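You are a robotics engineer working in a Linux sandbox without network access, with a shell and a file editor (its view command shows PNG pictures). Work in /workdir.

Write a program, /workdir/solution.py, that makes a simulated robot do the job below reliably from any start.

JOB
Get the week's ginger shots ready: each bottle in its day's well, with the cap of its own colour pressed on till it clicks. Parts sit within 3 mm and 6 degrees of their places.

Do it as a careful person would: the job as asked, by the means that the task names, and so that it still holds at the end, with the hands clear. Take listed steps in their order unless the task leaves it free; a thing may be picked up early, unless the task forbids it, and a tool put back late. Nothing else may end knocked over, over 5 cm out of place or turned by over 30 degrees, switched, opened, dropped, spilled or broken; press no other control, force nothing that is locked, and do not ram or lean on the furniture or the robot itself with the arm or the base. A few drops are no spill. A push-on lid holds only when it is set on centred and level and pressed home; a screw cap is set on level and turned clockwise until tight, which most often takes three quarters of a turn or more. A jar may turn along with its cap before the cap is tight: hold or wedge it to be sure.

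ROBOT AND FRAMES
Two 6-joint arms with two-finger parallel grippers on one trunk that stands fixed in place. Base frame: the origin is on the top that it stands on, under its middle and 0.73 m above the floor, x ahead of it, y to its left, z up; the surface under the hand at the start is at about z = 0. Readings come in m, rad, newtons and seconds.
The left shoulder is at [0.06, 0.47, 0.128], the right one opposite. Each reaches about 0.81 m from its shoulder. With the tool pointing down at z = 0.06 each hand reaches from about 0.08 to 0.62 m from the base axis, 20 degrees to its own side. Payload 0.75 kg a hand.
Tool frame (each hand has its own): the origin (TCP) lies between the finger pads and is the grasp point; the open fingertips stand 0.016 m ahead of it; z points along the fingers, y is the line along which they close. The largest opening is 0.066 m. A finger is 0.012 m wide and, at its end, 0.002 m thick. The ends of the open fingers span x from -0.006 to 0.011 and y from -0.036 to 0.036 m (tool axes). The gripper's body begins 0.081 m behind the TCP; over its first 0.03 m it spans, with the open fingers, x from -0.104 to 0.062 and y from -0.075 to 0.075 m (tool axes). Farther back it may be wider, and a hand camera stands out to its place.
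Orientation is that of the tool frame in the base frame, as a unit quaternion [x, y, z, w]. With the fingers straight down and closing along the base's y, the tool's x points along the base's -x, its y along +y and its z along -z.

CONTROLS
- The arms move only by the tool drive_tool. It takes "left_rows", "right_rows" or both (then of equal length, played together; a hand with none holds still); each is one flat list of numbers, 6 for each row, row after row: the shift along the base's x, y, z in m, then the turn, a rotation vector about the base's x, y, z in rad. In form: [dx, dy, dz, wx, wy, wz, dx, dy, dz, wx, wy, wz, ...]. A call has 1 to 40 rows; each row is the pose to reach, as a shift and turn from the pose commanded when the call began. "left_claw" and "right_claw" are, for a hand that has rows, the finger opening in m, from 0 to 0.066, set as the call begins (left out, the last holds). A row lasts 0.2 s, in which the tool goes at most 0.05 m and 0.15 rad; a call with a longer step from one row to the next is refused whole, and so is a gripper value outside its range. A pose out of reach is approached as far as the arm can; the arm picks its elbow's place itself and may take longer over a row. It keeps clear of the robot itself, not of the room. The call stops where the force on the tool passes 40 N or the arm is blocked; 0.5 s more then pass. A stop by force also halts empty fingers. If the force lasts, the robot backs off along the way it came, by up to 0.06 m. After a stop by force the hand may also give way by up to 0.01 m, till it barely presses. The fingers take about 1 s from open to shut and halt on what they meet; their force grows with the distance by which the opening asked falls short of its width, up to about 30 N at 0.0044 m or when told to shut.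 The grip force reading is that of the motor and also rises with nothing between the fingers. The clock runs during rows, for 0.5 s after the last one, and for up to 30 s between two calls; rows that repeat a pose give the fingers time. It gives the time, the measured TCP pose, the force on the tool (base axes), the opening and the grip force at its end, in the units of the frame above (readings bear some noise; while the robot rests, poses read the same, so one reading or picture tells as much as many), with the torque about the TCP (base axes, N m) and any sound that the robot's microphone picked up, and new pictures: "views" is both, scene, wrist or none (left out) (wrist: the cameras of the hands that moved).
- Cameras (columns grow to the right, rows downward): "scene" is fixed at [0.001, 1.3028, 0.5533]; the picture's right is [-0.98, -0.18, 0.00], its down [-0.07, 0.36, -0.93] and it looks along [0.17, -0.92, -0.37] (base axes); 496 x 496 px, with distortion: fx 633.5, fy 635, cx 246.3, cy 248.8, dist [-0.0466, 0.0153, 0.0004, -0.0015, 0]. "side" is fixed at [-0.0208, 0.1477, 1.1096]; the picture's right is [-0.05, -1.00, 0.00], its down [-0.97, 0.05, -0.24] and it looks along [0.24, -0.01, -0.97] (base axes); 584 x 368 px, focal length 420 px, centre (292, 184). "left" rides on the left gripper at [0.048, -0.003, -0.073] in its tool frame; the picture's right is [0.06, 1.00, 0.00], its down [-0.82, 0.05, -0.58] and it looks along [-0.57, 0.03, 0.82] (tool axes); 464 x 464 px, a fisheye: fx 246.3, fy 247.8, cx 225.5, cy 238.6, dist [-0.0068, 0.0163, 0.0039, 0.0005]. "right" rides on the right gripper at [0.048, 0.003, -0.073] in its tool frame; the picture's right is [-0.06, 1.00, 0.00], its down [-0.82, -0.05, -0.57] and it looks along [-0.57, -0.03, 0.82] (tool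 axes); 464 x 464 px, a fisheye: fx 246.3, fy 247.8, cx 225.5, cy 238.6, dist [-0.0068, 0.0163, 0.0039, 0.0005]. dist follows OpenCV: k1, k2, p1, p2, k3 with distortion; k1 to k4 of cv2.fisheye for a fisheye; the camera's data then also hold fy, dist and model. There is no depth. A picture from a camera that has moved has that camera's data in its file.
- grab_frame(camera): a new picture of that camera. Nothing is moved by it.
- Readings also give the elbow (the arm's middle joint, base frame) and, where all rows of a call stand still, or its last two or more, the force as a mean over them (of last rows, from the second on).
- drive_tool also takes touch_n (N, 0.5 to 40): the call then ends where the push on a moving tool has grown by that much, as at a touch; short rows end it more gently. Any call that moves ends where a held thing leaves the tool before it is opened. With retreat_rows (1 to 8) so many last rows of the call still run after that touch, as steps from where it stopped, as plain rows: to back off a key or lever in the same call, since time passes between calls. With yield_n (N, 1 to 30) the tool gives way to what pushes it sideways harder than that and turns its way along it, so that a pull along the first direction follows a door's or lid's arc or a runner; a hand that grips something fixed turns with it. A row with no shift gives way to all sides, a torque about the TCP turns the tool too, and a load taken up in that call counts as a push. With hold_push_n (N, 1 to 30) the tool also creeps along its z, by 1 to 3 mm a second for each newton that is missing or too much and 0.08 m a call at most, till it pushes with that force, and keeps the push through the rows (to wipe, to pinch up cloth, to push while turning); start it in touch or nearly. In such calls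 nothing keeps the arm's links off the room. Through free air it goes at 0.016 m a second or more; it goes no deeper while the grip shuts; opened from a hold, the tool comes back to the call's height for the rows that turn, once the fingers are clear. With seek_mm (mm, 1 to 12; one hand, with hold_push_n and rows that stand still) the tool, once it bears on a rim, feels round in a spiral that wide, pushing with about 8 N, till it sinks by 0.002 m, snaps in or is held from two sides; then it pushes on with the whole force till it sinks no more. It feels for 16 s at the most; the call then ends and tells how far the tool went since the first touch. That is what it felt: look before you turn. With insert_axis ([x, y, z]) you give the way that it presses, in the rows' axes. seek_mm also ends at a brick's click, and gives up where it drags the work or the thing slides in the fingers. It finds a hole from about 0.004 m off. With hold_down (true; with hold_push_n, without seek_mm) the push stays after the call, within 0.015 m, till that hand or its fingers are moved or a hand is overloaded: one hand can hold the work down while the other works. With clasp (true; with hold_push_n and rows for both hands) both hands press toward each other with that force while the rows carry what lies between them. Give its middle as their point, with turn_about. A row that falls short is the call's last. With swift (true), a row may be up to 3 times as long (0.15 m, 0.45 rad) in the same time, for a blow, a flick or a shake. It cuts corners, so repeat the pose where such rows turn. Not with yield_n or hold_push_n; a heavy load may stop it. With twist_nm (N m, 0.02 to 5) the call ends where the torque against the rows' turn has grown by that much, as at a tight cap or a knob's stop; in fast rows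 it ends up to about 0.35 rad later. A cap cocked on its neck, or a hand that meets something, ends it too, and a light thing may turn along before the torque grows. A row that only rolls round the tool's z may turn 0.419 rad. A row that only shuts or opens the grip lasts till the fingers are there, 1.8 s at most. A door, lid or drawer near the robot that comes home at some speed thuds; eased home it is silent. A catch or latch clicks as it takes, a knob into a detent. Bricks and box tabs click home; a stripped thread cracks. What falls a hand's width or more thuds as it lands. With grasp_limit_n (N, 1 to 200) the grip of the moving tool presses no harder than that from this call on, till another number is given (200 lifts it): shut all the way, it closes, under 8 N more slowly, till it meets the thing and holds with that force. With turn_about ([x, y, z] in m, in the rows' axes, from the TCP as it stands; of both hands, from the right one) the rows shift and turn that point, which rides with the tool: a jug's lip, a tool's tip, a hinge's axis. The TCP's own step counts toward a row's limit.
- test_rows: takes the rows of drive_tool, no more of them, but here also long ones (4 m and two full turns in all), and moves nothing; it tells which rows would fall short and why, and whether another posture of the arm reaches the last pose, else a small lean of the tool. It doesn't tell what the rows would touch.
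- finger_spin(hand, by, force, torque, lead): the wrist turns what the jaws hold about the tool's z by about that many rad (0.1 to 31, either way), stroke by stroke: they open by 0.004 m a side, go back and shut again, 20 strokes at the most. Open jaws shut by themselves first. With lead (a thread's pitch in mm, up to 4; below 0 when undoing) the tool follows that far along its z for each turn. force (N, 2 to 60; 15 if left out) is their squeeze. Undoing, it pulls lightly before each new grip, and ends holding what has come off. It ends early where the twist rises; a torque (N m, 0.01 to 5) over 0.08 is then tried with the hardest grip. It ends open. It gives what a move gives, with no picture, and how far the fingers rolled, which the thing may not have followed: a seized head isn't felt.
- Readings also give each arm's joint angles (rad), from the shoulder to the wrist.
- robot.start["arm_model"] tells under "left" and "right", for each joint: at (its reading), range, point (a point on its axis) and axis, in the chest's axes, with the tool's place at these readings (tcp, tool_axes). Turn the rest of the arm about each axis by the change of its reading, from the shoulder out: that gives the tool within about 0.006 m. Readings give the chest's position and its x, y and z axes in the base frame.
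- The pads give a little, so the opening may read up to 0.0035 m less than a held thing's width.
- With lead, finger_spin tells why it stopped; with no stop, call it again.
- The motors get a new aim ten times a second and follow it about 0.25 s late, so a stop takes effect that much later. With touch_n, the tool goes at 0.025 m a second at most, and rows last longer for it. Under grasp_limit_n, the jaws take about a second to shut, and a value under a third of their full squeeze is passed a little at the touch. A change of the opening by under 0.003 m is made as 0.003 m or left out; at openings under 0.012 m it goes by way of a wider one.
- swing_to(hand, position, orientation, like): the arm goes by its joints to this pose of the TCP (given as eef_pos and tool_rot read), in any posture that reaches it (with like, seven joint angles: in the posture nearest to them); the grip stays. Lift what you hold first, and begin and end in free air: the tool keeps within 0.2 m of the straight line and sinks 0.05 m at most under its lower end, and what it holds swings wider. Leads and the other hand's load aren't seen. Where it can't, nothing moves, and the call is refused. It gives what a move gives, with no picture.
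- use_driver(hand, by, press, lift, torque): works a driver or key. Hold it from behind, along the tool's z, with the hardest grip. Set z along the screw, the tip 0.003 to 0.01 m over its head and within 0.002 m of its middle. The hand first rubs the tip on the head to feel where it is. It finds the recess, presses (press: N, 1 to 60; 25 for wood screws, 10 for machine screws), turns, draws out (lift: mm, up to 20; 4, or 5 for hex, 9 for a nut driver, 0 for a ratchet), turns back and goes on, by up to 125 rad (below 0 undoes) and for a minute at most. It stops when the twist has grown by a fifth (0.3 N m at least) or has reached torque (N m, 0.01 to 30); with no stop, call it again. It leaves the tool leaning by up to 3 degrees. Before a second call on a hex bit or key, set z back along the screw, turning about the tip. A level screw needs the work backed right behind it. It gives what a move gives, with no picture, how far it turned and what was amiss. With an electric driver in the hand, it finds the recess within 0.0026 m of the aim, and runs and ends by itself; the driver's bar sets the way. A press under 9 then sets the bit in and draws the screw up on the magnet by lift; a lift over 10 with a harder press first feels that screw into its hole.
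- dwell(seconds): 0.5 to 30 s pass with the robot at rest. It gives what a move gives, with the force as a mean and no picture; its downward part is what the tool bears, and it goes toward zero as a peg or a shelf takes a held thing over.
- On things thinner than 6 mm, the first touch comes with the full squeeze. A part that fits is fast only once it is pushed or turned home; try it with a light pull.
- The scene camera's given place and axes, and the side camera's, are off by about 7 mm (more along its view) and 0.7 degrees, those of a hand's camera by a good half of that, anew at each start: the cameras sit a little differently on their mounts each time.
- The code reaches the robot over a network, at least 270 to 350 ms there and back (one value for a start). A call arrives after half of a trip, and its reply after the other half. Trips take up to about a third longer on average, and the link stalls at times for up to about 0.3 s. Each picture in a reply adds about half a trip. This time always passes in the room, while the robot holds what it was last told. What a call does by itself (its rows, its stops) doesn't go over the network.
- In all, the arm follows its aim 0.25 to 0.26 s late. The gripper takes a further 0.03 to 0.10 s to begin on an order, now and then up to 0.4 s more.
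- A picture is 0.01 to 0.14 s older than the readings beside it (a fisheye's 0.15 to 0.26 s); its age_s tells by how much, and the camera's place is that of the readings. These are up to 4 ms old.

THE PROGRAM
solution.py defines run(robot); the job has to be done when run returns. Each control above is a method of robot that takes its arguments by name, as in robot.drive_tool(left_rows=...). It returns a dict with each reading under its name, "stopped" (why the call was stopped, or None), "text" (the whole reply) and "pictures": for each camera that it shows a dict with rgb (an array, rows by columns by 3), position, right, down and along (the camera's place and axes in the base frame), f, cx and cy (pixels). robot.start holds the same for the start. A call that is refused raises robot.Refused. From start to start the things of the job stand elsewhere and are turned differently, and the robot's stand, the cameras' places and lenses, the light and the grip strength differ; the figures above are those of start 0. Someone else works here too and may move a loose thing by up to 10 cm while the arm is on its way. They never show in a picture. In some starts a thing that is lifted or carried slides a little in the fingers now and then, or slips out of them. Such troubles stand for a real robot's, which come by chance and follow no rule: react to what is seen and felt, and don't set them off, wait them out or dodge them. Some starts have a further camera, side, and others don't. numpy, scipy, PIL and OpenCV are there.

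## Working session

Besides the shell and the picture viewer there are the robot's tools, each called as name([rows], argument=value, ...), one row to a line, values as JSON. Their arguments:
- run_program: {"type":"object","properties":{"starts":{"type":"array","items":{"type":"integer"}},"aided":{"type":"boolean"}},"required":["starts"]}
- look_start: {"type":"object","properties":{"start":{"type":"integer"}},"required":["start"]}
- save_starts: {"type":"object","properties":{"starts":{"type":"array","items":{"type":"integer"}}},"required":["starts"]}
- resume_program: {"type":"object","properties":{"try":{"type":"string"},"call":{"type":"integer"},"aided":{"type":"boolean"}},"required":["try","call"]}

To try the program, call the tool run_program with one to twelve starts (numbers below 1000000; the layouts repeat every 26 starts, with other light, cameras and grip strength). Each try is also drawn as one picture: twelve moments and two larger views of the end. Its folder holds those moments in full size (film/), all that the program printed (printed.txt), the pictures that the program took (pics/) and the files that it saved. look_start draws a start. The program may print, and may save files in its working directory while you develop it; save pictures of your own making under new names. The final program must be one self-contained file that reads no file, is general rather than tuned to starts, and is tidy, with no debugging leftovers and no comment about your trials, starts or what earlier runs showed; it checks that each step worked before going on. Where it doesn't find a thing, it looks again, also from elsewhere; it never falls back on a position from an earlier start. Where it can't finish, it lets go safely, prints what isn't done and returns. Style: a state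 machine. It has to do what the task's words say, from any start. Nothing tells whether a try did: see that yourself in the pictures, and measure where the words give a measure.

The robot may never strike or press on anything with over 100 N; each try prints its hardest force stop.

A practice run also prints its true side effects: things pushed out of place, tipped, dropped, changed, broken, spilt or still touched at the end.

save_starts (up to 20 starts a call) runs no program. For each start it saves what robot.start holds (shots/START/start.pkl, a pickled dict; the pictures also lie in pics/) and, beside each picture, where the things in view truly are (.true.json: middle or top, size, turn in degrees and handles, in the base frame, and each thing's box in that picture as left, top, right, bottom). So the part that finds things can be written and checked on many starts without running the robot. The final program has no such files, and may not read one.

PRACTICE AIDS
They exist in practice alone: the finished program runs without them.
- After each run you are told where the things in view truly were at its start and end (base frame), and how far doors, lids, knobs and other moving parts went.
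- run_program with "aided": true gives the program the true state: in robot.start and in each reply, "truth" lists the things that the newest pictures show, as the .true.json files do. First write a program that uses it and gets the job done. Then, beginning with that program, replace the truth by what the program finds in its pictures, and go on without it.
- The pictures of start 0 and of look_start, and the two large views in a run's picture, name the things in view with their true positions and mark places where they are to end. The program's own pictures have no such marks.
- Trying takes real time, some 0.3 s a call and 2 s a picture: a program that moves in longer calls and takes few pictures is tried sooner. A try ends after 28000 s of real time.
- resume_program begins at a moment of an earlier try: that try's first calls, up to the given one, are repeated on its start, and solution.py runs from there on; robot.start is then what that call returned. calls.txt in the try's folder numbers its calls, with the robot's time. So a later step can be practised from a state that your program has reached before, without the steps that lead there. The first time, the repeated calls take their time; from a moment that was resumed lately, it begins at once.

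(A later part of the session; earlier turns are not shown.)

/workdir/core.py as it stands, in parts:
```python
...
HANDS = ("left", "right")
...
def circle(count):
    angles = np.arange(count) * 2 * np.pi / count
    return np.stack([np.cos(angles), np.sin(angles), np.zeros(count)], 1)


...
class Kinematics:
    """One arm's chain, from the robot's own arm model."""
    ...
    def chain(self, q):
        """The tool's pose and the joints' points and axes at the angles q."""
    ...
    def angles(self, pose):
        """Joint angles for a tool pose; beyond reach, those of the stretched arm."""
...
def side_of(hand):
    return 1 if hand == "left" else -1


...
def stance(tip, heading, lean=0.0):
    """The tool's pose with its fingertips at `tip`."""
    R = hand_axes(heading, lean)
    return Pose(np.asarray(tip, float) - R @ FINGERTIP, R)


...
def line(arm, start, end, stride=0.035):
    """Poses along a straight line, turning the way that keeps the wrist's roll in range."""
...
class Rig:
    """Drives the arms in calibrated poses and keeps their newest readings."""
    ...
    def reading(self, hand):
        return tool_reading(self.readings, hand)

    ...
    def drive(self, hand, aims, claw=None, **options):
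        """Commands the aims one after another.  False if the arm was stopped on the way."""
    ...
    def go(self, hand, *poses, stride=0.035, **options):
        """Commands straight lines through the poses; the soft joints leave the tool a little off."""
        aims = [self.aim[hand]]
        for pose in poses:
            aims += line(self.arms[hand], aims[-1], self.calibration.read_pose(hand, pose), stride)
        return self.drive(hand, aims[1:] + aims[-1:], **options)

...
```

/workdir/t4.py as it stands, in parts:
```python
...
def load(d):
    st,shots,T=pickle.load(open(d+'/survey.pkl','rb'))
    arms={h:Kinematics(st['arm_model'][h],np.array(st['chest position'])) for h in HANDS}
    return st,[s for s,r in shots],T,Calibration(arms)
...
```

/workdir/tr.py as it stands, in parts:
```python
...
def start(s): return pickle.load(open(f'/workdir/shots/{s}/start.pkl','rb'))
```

```bash
cd /workdir && awk '/>> SET_CAP/{c++} c==5' runs/009_start0/log.txt | head -48 | cut -c1-170
```

```text
>> SET_CAP ('cap', 'blue')
  721 1163.3 r n20 foot [275.9 110.6 134.5] F [-5.9, -12.0, -2.1] op 0.0262 tilt [1.7 0.8]   
  722 1164.4 r n1 foot [276.3 111.5 135. ] F [-6.1, -13.4, -2.3] op 0.0262 tilt [1.7 0.7]   
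  723 1165.4 r n1 foot [276.2 111.6 135.1] F [-5.0, -12.0, -2.7] op 0.0262 tilt [1.5 0.7]   PIC
   fit cap 0.86 d [0.4 0.1 0.4] [ 0.1 -0.7] at [276.2 111.8 135.3] tool [ 4.9  0.4 22.4] stand True 59 61
   fit mouth 0.97 d [ 0.5 -0.1  0. ] [-0.   0.1] at [274.5  97.6  12. ] tool [ 65.9  -0.5 130.5] stand True 59 61
  724 1167.0 r n2 foot [274.7  98.  111.6] F [5.3, 13.2, 1.2] op 0.0262 tilt [0.5 1. ]   
  725 1168.3 r n2 foot [275.1  98.3 113.2] F [6.4, 13.4, 1.4] op 0.0262 tilt [0.1 0.2]   
  726 1169.5 r n2 foot [274.8  98.2 103.9] F [5.2, 12.6, 1.1] op 0.0262 tilt [-0.1 -0.3]   
  727 1170.6 r n1 foot [274.7  98.2 104. ] F [3.9, 11.3, 0.4] op 0.0262 tilt [-0.1 -0.3]   PIC
   fit cap 0.95 d [ 0.3 -0.  -0.7] [ 0.  -0.3] at [274.5  98.9 103.2] tool [ 4.9  0.4 23.1] stand True 33 37
  728 1172.1 r n2 foot [275.1  97.4 101.8] F [5.3, 11.7, 0.7] op 0.0262 tilt [-0.3 -0.4]   
  729 1173.4 r n2 foot [274.7  97.  101.9] F [0.3, 1.7, -2.6] op 0.0262 tilt [-0.3 -0.4]   
  730 1174.7 r n2 foot [274.7  96.9 102. ] F [-0.1, -3.0, -2.9] op 0.0262 tilt [-0.3 -0.3]   
  731 1175.9 r n2 foot [274.3  99.7 103.6] F [4.2, 10.2, 0.0] op 0.0262 tilt [-0.2 -1.2]   
  732 1177.2 r n2 foot [274.   99.4  97. ] F [4.6, 11.1, 0.4] op 0.0262 tilt [-0.3 -1.3]   
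  733 1178.4 r n2 foot [273.2  96.3  96.2] F [1.2, 3.7, -0.7] op 0.0262 tilt [-0.1 -0.4]   
  734 1179.6 r n2 foot [275.3  98.   97. ] F [0.7, -0.5, -1.5] op 0.0262 tilt [-0.7 -0.8]   
  735 1180.9 r n2 foot [275.4  98.2  97.4] F [0.9, 2.7, -0.5] op 0.0262 tilt [-0.7 -0.9]   
  736 1182.2 r n2 foot [274.9  97.7  97.4] F [-0.1, 0.9, -2.1] op 0.0262 tilt [-0.6 -0.7]   
  737 1183.7 r n5 foot [275.4  99.2  96.6] F [3.4, 7.3, 1.7] op 0.0262 tilt [-0.7 -1.1] stopped in row 3 (right hand): the force on the tool changed by as much as was ask
<< PRESS cpu 0.4 ([0.273, 0.099, 0.107], 1)
>> PRESS ('cap', 'blue')
  738 1184.9 r n2 foot [275.1  98.5  92.1] F [2.9, 5.4, 0.8] op 0.0262 tilt [-0.6 -1.2]   
  739 1186.2 r n2 foot [275.3  98.9  91.2] F [2.6, 7.4, 2.4] op 0.0262 tilt [-0.7 -1.5]   
  740 1187.5 r n2 foot [275.4  99.6  90. ] F [2.3, 4.8, 1.7] op 0.0262 tilt [-0.8 -1.6]   
  741 1188.7 r n2 foot [275.2  99.5  86.5] F [1.1, 4.3, 1.8] op 0.0262 tilt [-0.7 -1.8]   
  742 1190.0 r n2 foot [275.   98.9  82.6] F [2.2, 3.8, 1.7] op 0.0262 tilt [-0.8 -1.7]   
  743 1191.2 r n2 foot [275.1  98.8  81. ] F [0.5, 1.4, 2.3] op 0.0262 tilt [-0.9 -1.8]   
  744 1192.5 r n2 foot [275.4 100.   80.4] F [0.8, 0.9, 3.9] op 0.0262 tilt [-1.  -2.2]   
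  745 1193.8 r n2 foot [276.  101.9  80.1] F [1.1, 3.5, 6.3] op 0.0262 tilt [-1.1 -2.8]   
  746 1195.1 r n2 foot [276.6 103.3  80.4] F [2.0, 3.8, 10.0] op 0.0262 tilt [-1.3 -3.3]   
  747 1196.3 r n2 foot [276.5 104.3  80.2] F [-0.5, 0.4, 12.0] op 0.0262 tilt [-1.3 -3.6]   
  748 1197.8 r n3 foot [273.7  97.5  82.4] F [-4.2, -9.8, -1.6] op 0.0262 tilt [-0.7 -1.4]   
  749 1200.3 r n3 foot [273.7  97.5  82.6] F [-0.5, -1.8, -0.4] op 0.0432 tilt [-0.7 -1.4]   
  750 1201.9 r n4 tip [273.7  97.  135.3] F [-1.1, -4.9, -3.7] op 0.0432   
  751 1203.1 r n2 tip [273.7  96.4 145.1] F [-1.5, -4.1, -3.9] op 0.0432   
  752 1205.4 r n3 tip [273.8  96.1 145.3] F [-1.7, -4.1, -1.9] op 0.0659   
<< CHECK cpu 0.0 ([0.274, 0.099, 0.09], 0)
>> CHECK ('cap', 'blue')
  753 1206.5 r n1 tip [273.8  96.2 145.4] F [-1.6, -3.6, -0.1] op 0.0659   PIC
<< CHOOSE cpu 0.1 ([0.274, 0.099, 0.09], 0)
>> CHOOSE 
   leg right 53 36 False 6.9
<< APPROACH cpu 1.2 ([0.303, -0.283, 0.009], 0)
>> APPROACH ('cap', 'purple')
  754 1211.3 r n13 tip [ 299.8 -282.2  147.3] F [3.6, 3.4, 0.5] op 0.0659   
  755 1212.3 r n1 tip [ 299.6 -282.2  147.2] F [3.7, 4.1, 1.0] op 0.0659   PIC
```

```bash
cd /workdir && cat solution.py; cat > fric.py <<'EOF'
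import pickle
from core import *
def run(robot):
    rig=Rig(robot); M=[]; rng=np.random.default_rng(1)
    for hand in HANDS:
        arm=rig.arms[hand]; s=side_of(hand)
        def log():
            r=rig.readings; M.append((hand,arm.angles(rig.aim[hand]),arm.angles(rig.reading(hand)),r[hand+'_force'],r[hand+'_ft_torque'],r[hand+'_joint angles'],r['clock']))
        for x,y,h,l in ((0.26,0.3,-0.6,0),(0.3,0.02,-0.3,0.3),(0.26,0.52,0,0)):
            rig.go(hand,stance((x,y*s,0.17 if y<0.1 else 0.24),h*s,l)); log()
            q0=arm.angles(rig.aim[hand]); off=np.zeros(6)
            for k in range(36):
                if k<24: off=off+0.006*np.array([1,1,1,2,2,2])*(1 if k<6 or k>=18 else -1)
                else: off=off+rng.normal(size=6)*0.015*np.array([1,0.7,0.7,2,2,2])-0.2*off
                p=arm.chain(q0+off)[0]
                rig.drive(hand,[p,p]); log()
    pickle.dump((robot.start['arm_model'],robot.start['chest position'],M),open('fric.pkl','wb'))
EOF
echo "from fric import run" > solution.py; sed -i '1i import sys; sys.path.insert(0,"/workdir")' solution.py; cat solution.py
```

```text
import sys; sys.path.insert(0,'/workdir')
from dev import run
import sys; sys.path.insert(0,"/workdir")
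from fric import run
```

run_program(starts=[0,5], aided=true)

```text
start 0: the program crashed; ended at 89 s after 71 calls; force stops 0; side effects: none; picture: runs/010_start0/film.png
truly, at the start (base frame, m): marble shot stand middle [0.293, 0.055, 0.018], turned 102.0 degrees; red shot bottle middle [0.347, 0.518, 0.041], turned -88.0 degrees; orange shot bottle middle [0.232, 0.323, 0.041], turned -119.0 degrees; white shot bottle middle [0.383, 0.467, 0.041], turned -93.0 degrees; green shot bottle middle [0.05, 0.104, 0.041], turned 137.0 degrees; blue shot bottle middle [0.162, 0.122, 0.041], turned -106.0 degrees; purple shot bottle middle [0.381, 0.302, 0.041], turned 93.0 degrees; black shot bottle middle [0.479, 0.351, 0.041], turned -94.0 degrees; red bottle cap middle [0.477, -0.279, 0.009], turned 66.0 degrees; orange bottle cap middle [0.131, -0.039, 0.009], turned -95.0 degrees; white bottle cap middle [0.061, -0.076, 0.009], turned -147.0 degrees; green bottle cap middle [0.135, -0.109, 0.009], turned -166.0 degrees; blue bottle cap middle [0.255, -0.377, 0.009], turned -96.0 degrees; purple bottle cap middle [0.303, -0.283, 0.009], turned 38.0 degrees; black bottle cap middle [0.266, -0.219, 0.009], turned -1.0 degrees; leaflet middle [0.577, -0.003, 0.133], turned -99.0 degrees
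truly, at the end (base frame, m): marble shot stand middle [0.293, 0.055, 0.018], turned 102.0 degrees; red shot bottle middle [0.347, 0.518, 0.041], turned -88.0 degrees; orange shot bottle middle [0.232, 0.323, 0.041], turned -119.0 degrees; white shot bottle middle [0.383, 0.467, 0.041], turned -93.0 degrees; green shot bottle middle [0.05, 0.104, 0.041], turned 137.0 degrees; blue shot bottle middle [0.162, 0.122, 0.041], turned -106.0 degrees; purple shot bottle middle [0.381, 0.302, 0.041], turned 93.0 degrees; black shot bottle middle [0.479, 0.351, 0.041], turned -94.0 degrees; red bottle cap middle [0.477, -0.279, 0.009], turned 66.0 degrees; orange bottle cap middle [0.131, -0.039, 0.009], turned -95.0 degrees; white bottle cap middle [0.061, -0.076, 0.009], turned -147.0 degrees; green bottle cap middle [0.135, -0.109, 0.009], turned -166.0 degrees; blue bottle cap middle [0.255, -0.377, 0.009], turned -96.0 degrees; purple bottle cap middle [0.303, -0.283, 0.009], turned 38.0 degrees; black bottle cap middle [0.266, -0.219, 0.009], turned -1.0 degrees; leaflet middle [0.577, -0.003, 0.133], turned -99.0 degrees
Traceback (most recent call last):
  File "/workdir/fric.py", line 16, in run
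    rig.drive(hand,[p,p]); log()
    ~~~~~~~~~^^^^^^^^^^^^
  File "/workdir/core.py", line 592, in drive
    self.readings = self.robot.drive_tool(**options)
                    ~~~~~~~~~~~~~~~~~~~~~^^^^^^^^^^^
Refused: row 1 steps farther than a row can; nothing moved

start 5: the program ran to its end; ended at 284 s after 222 calls; force stops 0; side effects: none; picture: runs/010_start5/film.png
truly, at the start (base frame, m): marble shot stand middle [0.226, 0.105, 0.018], turned -1.0 degrees; red shot bottle middle [0.232, 0.533, 0.041], turned -111.0 degrees; orange shot bottle middle [0.266, 0.202, 0.041], turned -158.0 degrees; white shot bottle middle [0.308, 0.328, 0.041], turned -94.0 degrees; green shot bottle middle [0.166, 0.349, 0.041], turned -179.0 degrees; blue shot bottle middle [0.158, 0.261, 0.041], turned 22.0 degrees; purple shot bottle middle [0.347, 0.262, 0.041], turned 20.0 degrees; black shot bottle middle [0.183, 0.423, 0.041], turned -179.0 degrees; red bottle cap middle [0.084, -0.23, 0.009], turned 49.0 degrees; orange bottle cap middle [0.145, -0.165, 0.009], turned -16.0 degrees; white bottle cap middle [0.2, 0.02, 0.009], turned -92.0 degrees; green bottle cap middle [0.305, -0.096, 0.009], turned -150.0 degrees; blue bottle cap middle [0.333, -0.375, 0.009], turned 20.0 degrees; purple bottle cap middle [0.431, -0.234, 0.009], turned -107.0 degrees; black bottle cap middle [0.248, 0.009, 0.009], turned -77.0 degrees; lid middle [0.59, -0.48, 0.107], turned -78.0 degrees
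truly, at the end (base frame, m): marble shot stand middle [0.226, 0.105, 0.018], turned -1.0 degrees; red shot bottle middle [0.232, 0.533, 0.041], turned -111.0 degrees; orange shot bottle middle [0.266, 0.202, 0.041], turned -158.0 degrees; white shot bottle middle [0.308, 0.328, 0.041], turned -94.0 degrees; green shot bottle middle [0.166, 0.349, 0.041], turned -179.0 degrees; blue shot bottle middle [0.158, 0.261, 0.041], turned 22.0 degrees; purple shot bottle middle [0.347, 0.262, 0.041], turned 20.0 degrees; black shot bottle middle [0.183, 0.423, 0.041], turned -179.0 degrees; red bottle cap middle [0.084, -0.23, 0.009], turned 49.0 degrees; orange bottle cap middle [0.145, -0.165, 0.009], turned -16.0 degrees; white bottle cap middle [0.2, 0.02, 0.009], turned -92.0 degrees; green bottle cap middle [0.305, -0.096, 0.009], turned -150.0 degrees; blue bottle cap middle [0.333, -0.375, 0.009], turned 20.0 degrees; purple bottle cap middle [0.431, -0.234, 0.009], turned -107.0 degrees; black bottle cap middle [0.248, 0.009, 0.009], turned -77.0 degrees; lid middle [0.59, -0.48, 0.107], turned -78.0 degrees
```

```bash
cd /workdir && cat > fa.py <<'EOF'
import pickle,matplotlib
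EOF
cat > fa.py <<'EOF'
import pickle
from core import *
np.set_printoptions(precision=1,suppress=True,linewidth=200)
model,chest,M=pickle.load(open('runs/010_start5/fric.pkl','rb'))
arms={h:Kinematics(model[h],np.array(chest)) for h in HANDS}
def J(arm,q):
    t,p,a=arm.chain(q); return np.r_[np.cross(a,t.p-p).T,a.T]
im=np.full((6*110,6*200,3),255,np.uint8)
for b in range(6):
    S=M[b*37:(b+1)*37]; arm=arms[S[0][0]]
    A=np.array([s[1] for s in S]); Q=np.array([s[2] for s in S]); E=(A-Q)*1e3
    T=np.array([J(arm,s[2]).T@np.r_[s[3],s[4]] for s in S])
    print(S[0][0],'q',Q[0],'E min',E[1:].min(0),'max',E[1:].max(0),'K',np.array([np.polyfit(E[:,j]/1e3,T[:,j],1)[0] for j in range(6)]))
    for j in range(6):
        a=(A[:25,j]-A[0,j])*1e3; q=(Q[:25,j]-A[0,j])*1e3; k=1.0 if j<3 else .5
        pts=np.int32(np.c_[b*200+100+a*k*1.3,j*110+55-q*k*1.0])
        cv2.polylines(im,[pts],False,(200,0,0)); [cv2.circle(im,tuple(map(int,p)),2,(0,0,200),-1) for p in pts]
        cv2.line(im,(b*200+100-52,j*110+55+40),(b*200+100+52,j*110+55-40),(180,180,180))
cv2.imwrite('v/a.png',im)
EOF
python fa.py
```

```text
left q [ 0.7 -0.3  1.8  0.   1.7  0.1] E min [ -5.   -9.4  -0.9  -9.9 -12.9 -13. ] max [11.4 12.4 15.6  1.6 -0.1 14.8] K [ -26.9  -75.3 -115.4  -20.8   -2.3   -9.3]
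left q [ 1.2  0.4  1.2 -0.2  1.4  0.9] E min [-13.1 -23.7 -19.5   4.5  -5.6 -16.3] max [ 3.1  6.7  4.8 18.3  9.4  5.4] K [-36.  -80.5 -94.6 -39.7 -57.8 -11.9]
left q [-0.2 -0.5  1.9  0.   1.7 -0.2] E min [  1.9  -5.1  -1.4 -20.8 -17.7  -1.9] max [18.2 12.8 21.3 -3.9 -4.6 18.9] K [ -18.5  -68.5 -101.   -25.2  -38.1  -10.6]
right q [ 0.7 -0.3  1.8 -0.   1.7  0.1] E min [ -9.2  -9.7  -9.6  -2.5  -8.1 -10.5] max [ 8.8  9.9 17.3 10.4  3.1 11.1] K [ -26.2  -66.2 -106.   -38.4  -57.8   -8.9]
right q [ 1.2  0.4  1.2 -0.2  1.4  0.9] E min [-10.4 -29.8 -16.2   7.  -14.8 -14.6] max [ 1.8  2.3  9.  20.5  4.8  2.9] K [ -23.9  -90.9 -121.8  -43.3  -55.6   -9.1]
right q [-0.2 -0.5  1.9  0.   1.7 -0.2] E min [ -7.2 -10.   -3.5  -8.3 -12.1 -10.3] max [12.3 12.3 16.3  5.   1.1 11.6] K [ -24.6  -70.2 -146.8  -27.5  -35.2   -7.5]
```

View /workdir/v/a.png

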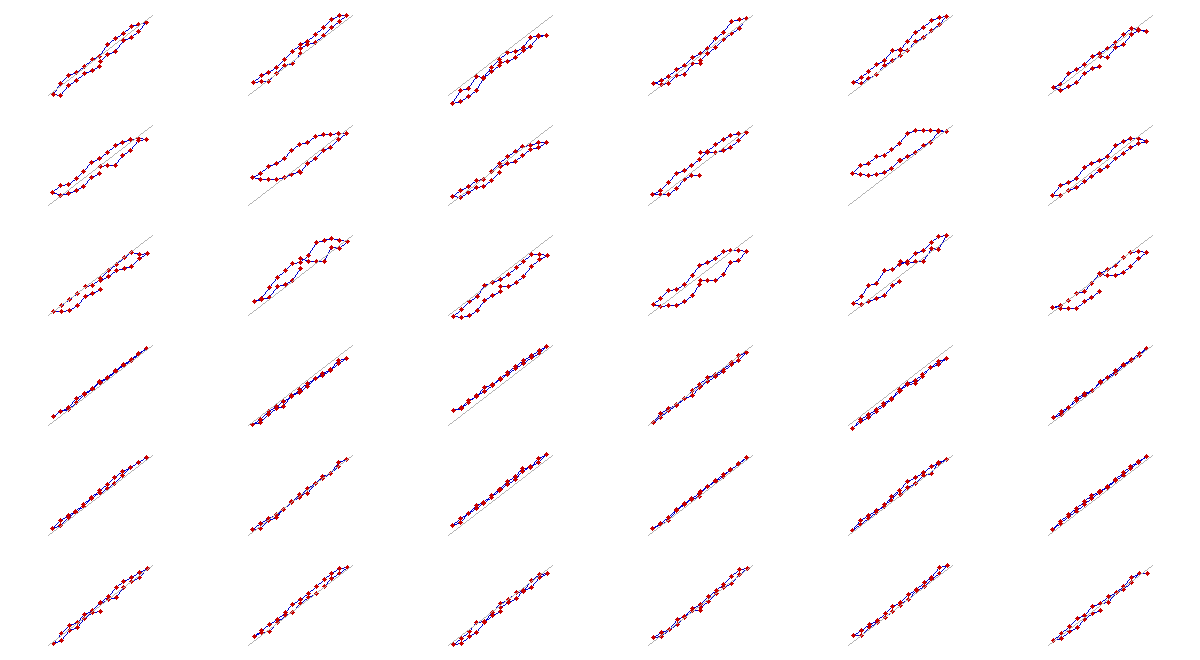

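```bash
cd /workdir && cat >> fa.py <<'EOF'
for b in (4,):
    S=M[b*37:(b+1)*37]; arm=arms[S[0][0]]
    A=np.array([s[1] for s in S]); Q=np.array([s[5] for s in S])[:,[0,1,3,4,5,6]]; E=(A-Q)*1e3
    T=np.array([J(arm,s[2]).T@np.r_[s[3],s[4]] for s in S])
    for i in range(1,37): print(i,' | '.join('%3.0f %3.0f %3.0f %5.2f'%((A[i,j]-A[i-1,j])*1e3,(Q[i,j]-Q[i-1,j])*1e3,E[i,j],T[i,j]) for j in range(5)))
EOF
python fa.py | tail -36
```

```text
1   6   0   2 -0.47 |   6   3  -2 -0.21 |   6  -2  -6  0.53 |  11  12  10 -0.13 |  12  13  -1  0.51
2   6   9  -1 -0.22 |   6   5  -1 -1.28 |   6   0  -0 -0.36 |  12   3  19 -0.21 |  12  12  -1  0.28
3   6   4   1 -0.22 |   6   9  -4 -0.54 |   6   0   6 -0.32 |  12  14  17 -0.23 |  12  15  -4 -0.03
4   6   8  -1 -0.18 |   6   2   1 -1.45 |   6  14  -2 -1.09 |  12  16  13 -0.26 |  12   4   4 -0.20
5   6   6  -1 -0.18 |   6  10  -3 -0.76 |   6   0   4 -0.12 |  12   7  18 -0.17 |  12  21  -5  0.26
6   6   7  -2 -0.12 |   6   2   1 -1.17 |   6  10  -0 -0.65 |  12  14  16 -0.19 |  12   7  -0 -0.00
7  -6   0  -8  0.10 |  -6   0  -5 -0.03 |  -6   0  -6 -0.19 | -12  -7  11  0.12 | -12  -9  -3 -0.08
8  -6  -4 -10 -0.09 |  -6   0 -11  1.50 |  -6  -5  -7  2.45 | -12 -12  11  0.31 | -12  -3 -12  1.34
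9  -6  -7  -9  0.11 |  -6   0 -18  1.55 |  -6  -7  -6  1.76 | -12 -14  13  0.33 | -12 -13 -11  0.73
10  -6  -3 -12 -0.02 |  -6   0 -24  1.63 |  -6  -2 -10  1.10 | -12 -14  15  0.24 | -12 -13 -10  0.12
11  -6 -11  -7  0.23 |  -6  -3 -27  1.98 |  -6  -8  -8  1.29 | -12  -5   8  0.38 | -12  -7 -15  0.17
12  -6  -7  -6  0.25 |  -6 -11 -22  1.70 |  -6  -4 -10  0.96 | -12 -14  10  0.31 | -12 -18  -9 -0.03
13  -6  -2 -10  0.03 |  -6  -5 -23  1.51 |  -6  -5 -11  0.76 | -12 -16  14  0.17 | -12 -12  -9 -0.06
14  -6 -10  -6  0.84 |  -6  -5 -24  1.57 |  -6  -3 -14  0.63 | -12  -9  11  0.55 | -12 -18  -3 -0.18
15  -6  -4  -8 -0.07 |  -6  -2 -28  2.00 |  -6 -11  -9  1.33 | -12 -12  11  0.29 | -12  -8  -7  0.17
16  -6  -7  -7  0.15 |  -6  -7 -27  1.71 |  -6  -3 -12  1.26 | -12 -10   9  0.39 | -12 -14  -5  0.28
17  -6  -5  -8  0.04 |  -6  -2 -31  1.50 |  -6 -13  -5  1.01 | -12 -11   8  0.30 | -12  -6 -11  0.20
18  -6  -7  -7  0.21 |  -6  -9 -28  0.84 |  -6  -5  -6 -0.34 | -12 -17  13  0.17 | -12 -20  -3 -0.65
19   6   0  -1  0.14 |   6   0 -22  0.06 |   6   0  -0 -0.25 |  12  12  13 -0.06 |  12  12  -3 -0.29
20   6   5  -0 -0.34 |   6  -1 -15 -0.45 |   6   2   4 -0.91 |  12  10  15 -0.30 |  12  12  -3 -0.58
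21   6   4   2 -0.19 |   6   0  -9 -1.34 |   6   3   7 -1.79 |  12  11  16 -0.39 |  12  10  -1 -0.88
22   6   9  -1 -0.34 |   6   3  -6 -0.97 |   6   6   7 -0.44 |  12  14  14 -0.27 |  12  16  -5  0.05
23   6   5  -0  0.09 |   6   4  -4 -1.17 |   6   8   5 -1.12 |  12  10  16 -0.19 |  12   9  -2 -0.38
24   6   5   1 -0.12 |   6   8  -6 -0.49 |   6   4   7  0.28 |  12  14  14 -0.08 |  12  19  -9  0.45
25 -21 -12  -8  0.12 |  -2   0  -8 -0.11 |  -9   2  -4 -0.04 |  30  28  16 -0.07 |   4  -2  -3  0.04
26   6   0  -2 -0.21 |   3   0  -5  0.51 |  -6  -2  -9  1.93 |  14  14  16  0.11 |  53  54  -4  1.37
27  -6   0  -8 -0.09 |  -2   0  -6  1.02 |  -2  -9  -2  2.10 | -30 -26  12  0.27 |  -7   2 -13  1.34
28  26  21  -3  0.30 |   0   0  -6 -0.85 |   7   0   5 -0.67 |  26  21  17 -0.10 | -19 -24  -8 -0.09
29 -11  -5  -9 -0.15 |  -8   0 -15 -0.16 |  -2   2   2 -0.75 | -11  -9  14 -0.11 | -48 -46 -11 -0.48
30 -24 -27  -6 -0.14 |  16   4  -2 -0.89 |   2   0   3 -0.30 | -25 -21  11 -0.02 | -24 -28  -6  0.25
31   3   0  -3  0.11 | -12   2 -17  1.05 |  -8   0  -4  1.07 |  -6  -9  13  0.19 |  -7  -5  -9  0.37
32  22  21  -2  0.33 |   1   0 -15 -0.56 |   9   0   4 -1.78 | -39 -41  15 -0.01 |  29  21  -1 -1.26
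33   8   6   1 -0.32 |  18   8  -6  0.68 | -22 -18   0  2.55 |  16  17  14  0.11 | -29 -16 -14  1.85
34 -20 -11  -9  0.15 |  -8   0 -14  0.36 |   8   0   9 -0.09 |  24  23  15  0.05 |  12   9 -11 -0.29
35  -5  -9  -5  0.11 |   8   0  -6 -0.73 |   5   7   6 -0.29 | -50 -42   7  0.10 |  33  32 -10  0.08
36  17  11   2  0.29 |  -6   0 -12 -0.76 |  12  11   8 -1.73 | -21 -23   8 -0.04 |  18  10  -2 -1.15
```

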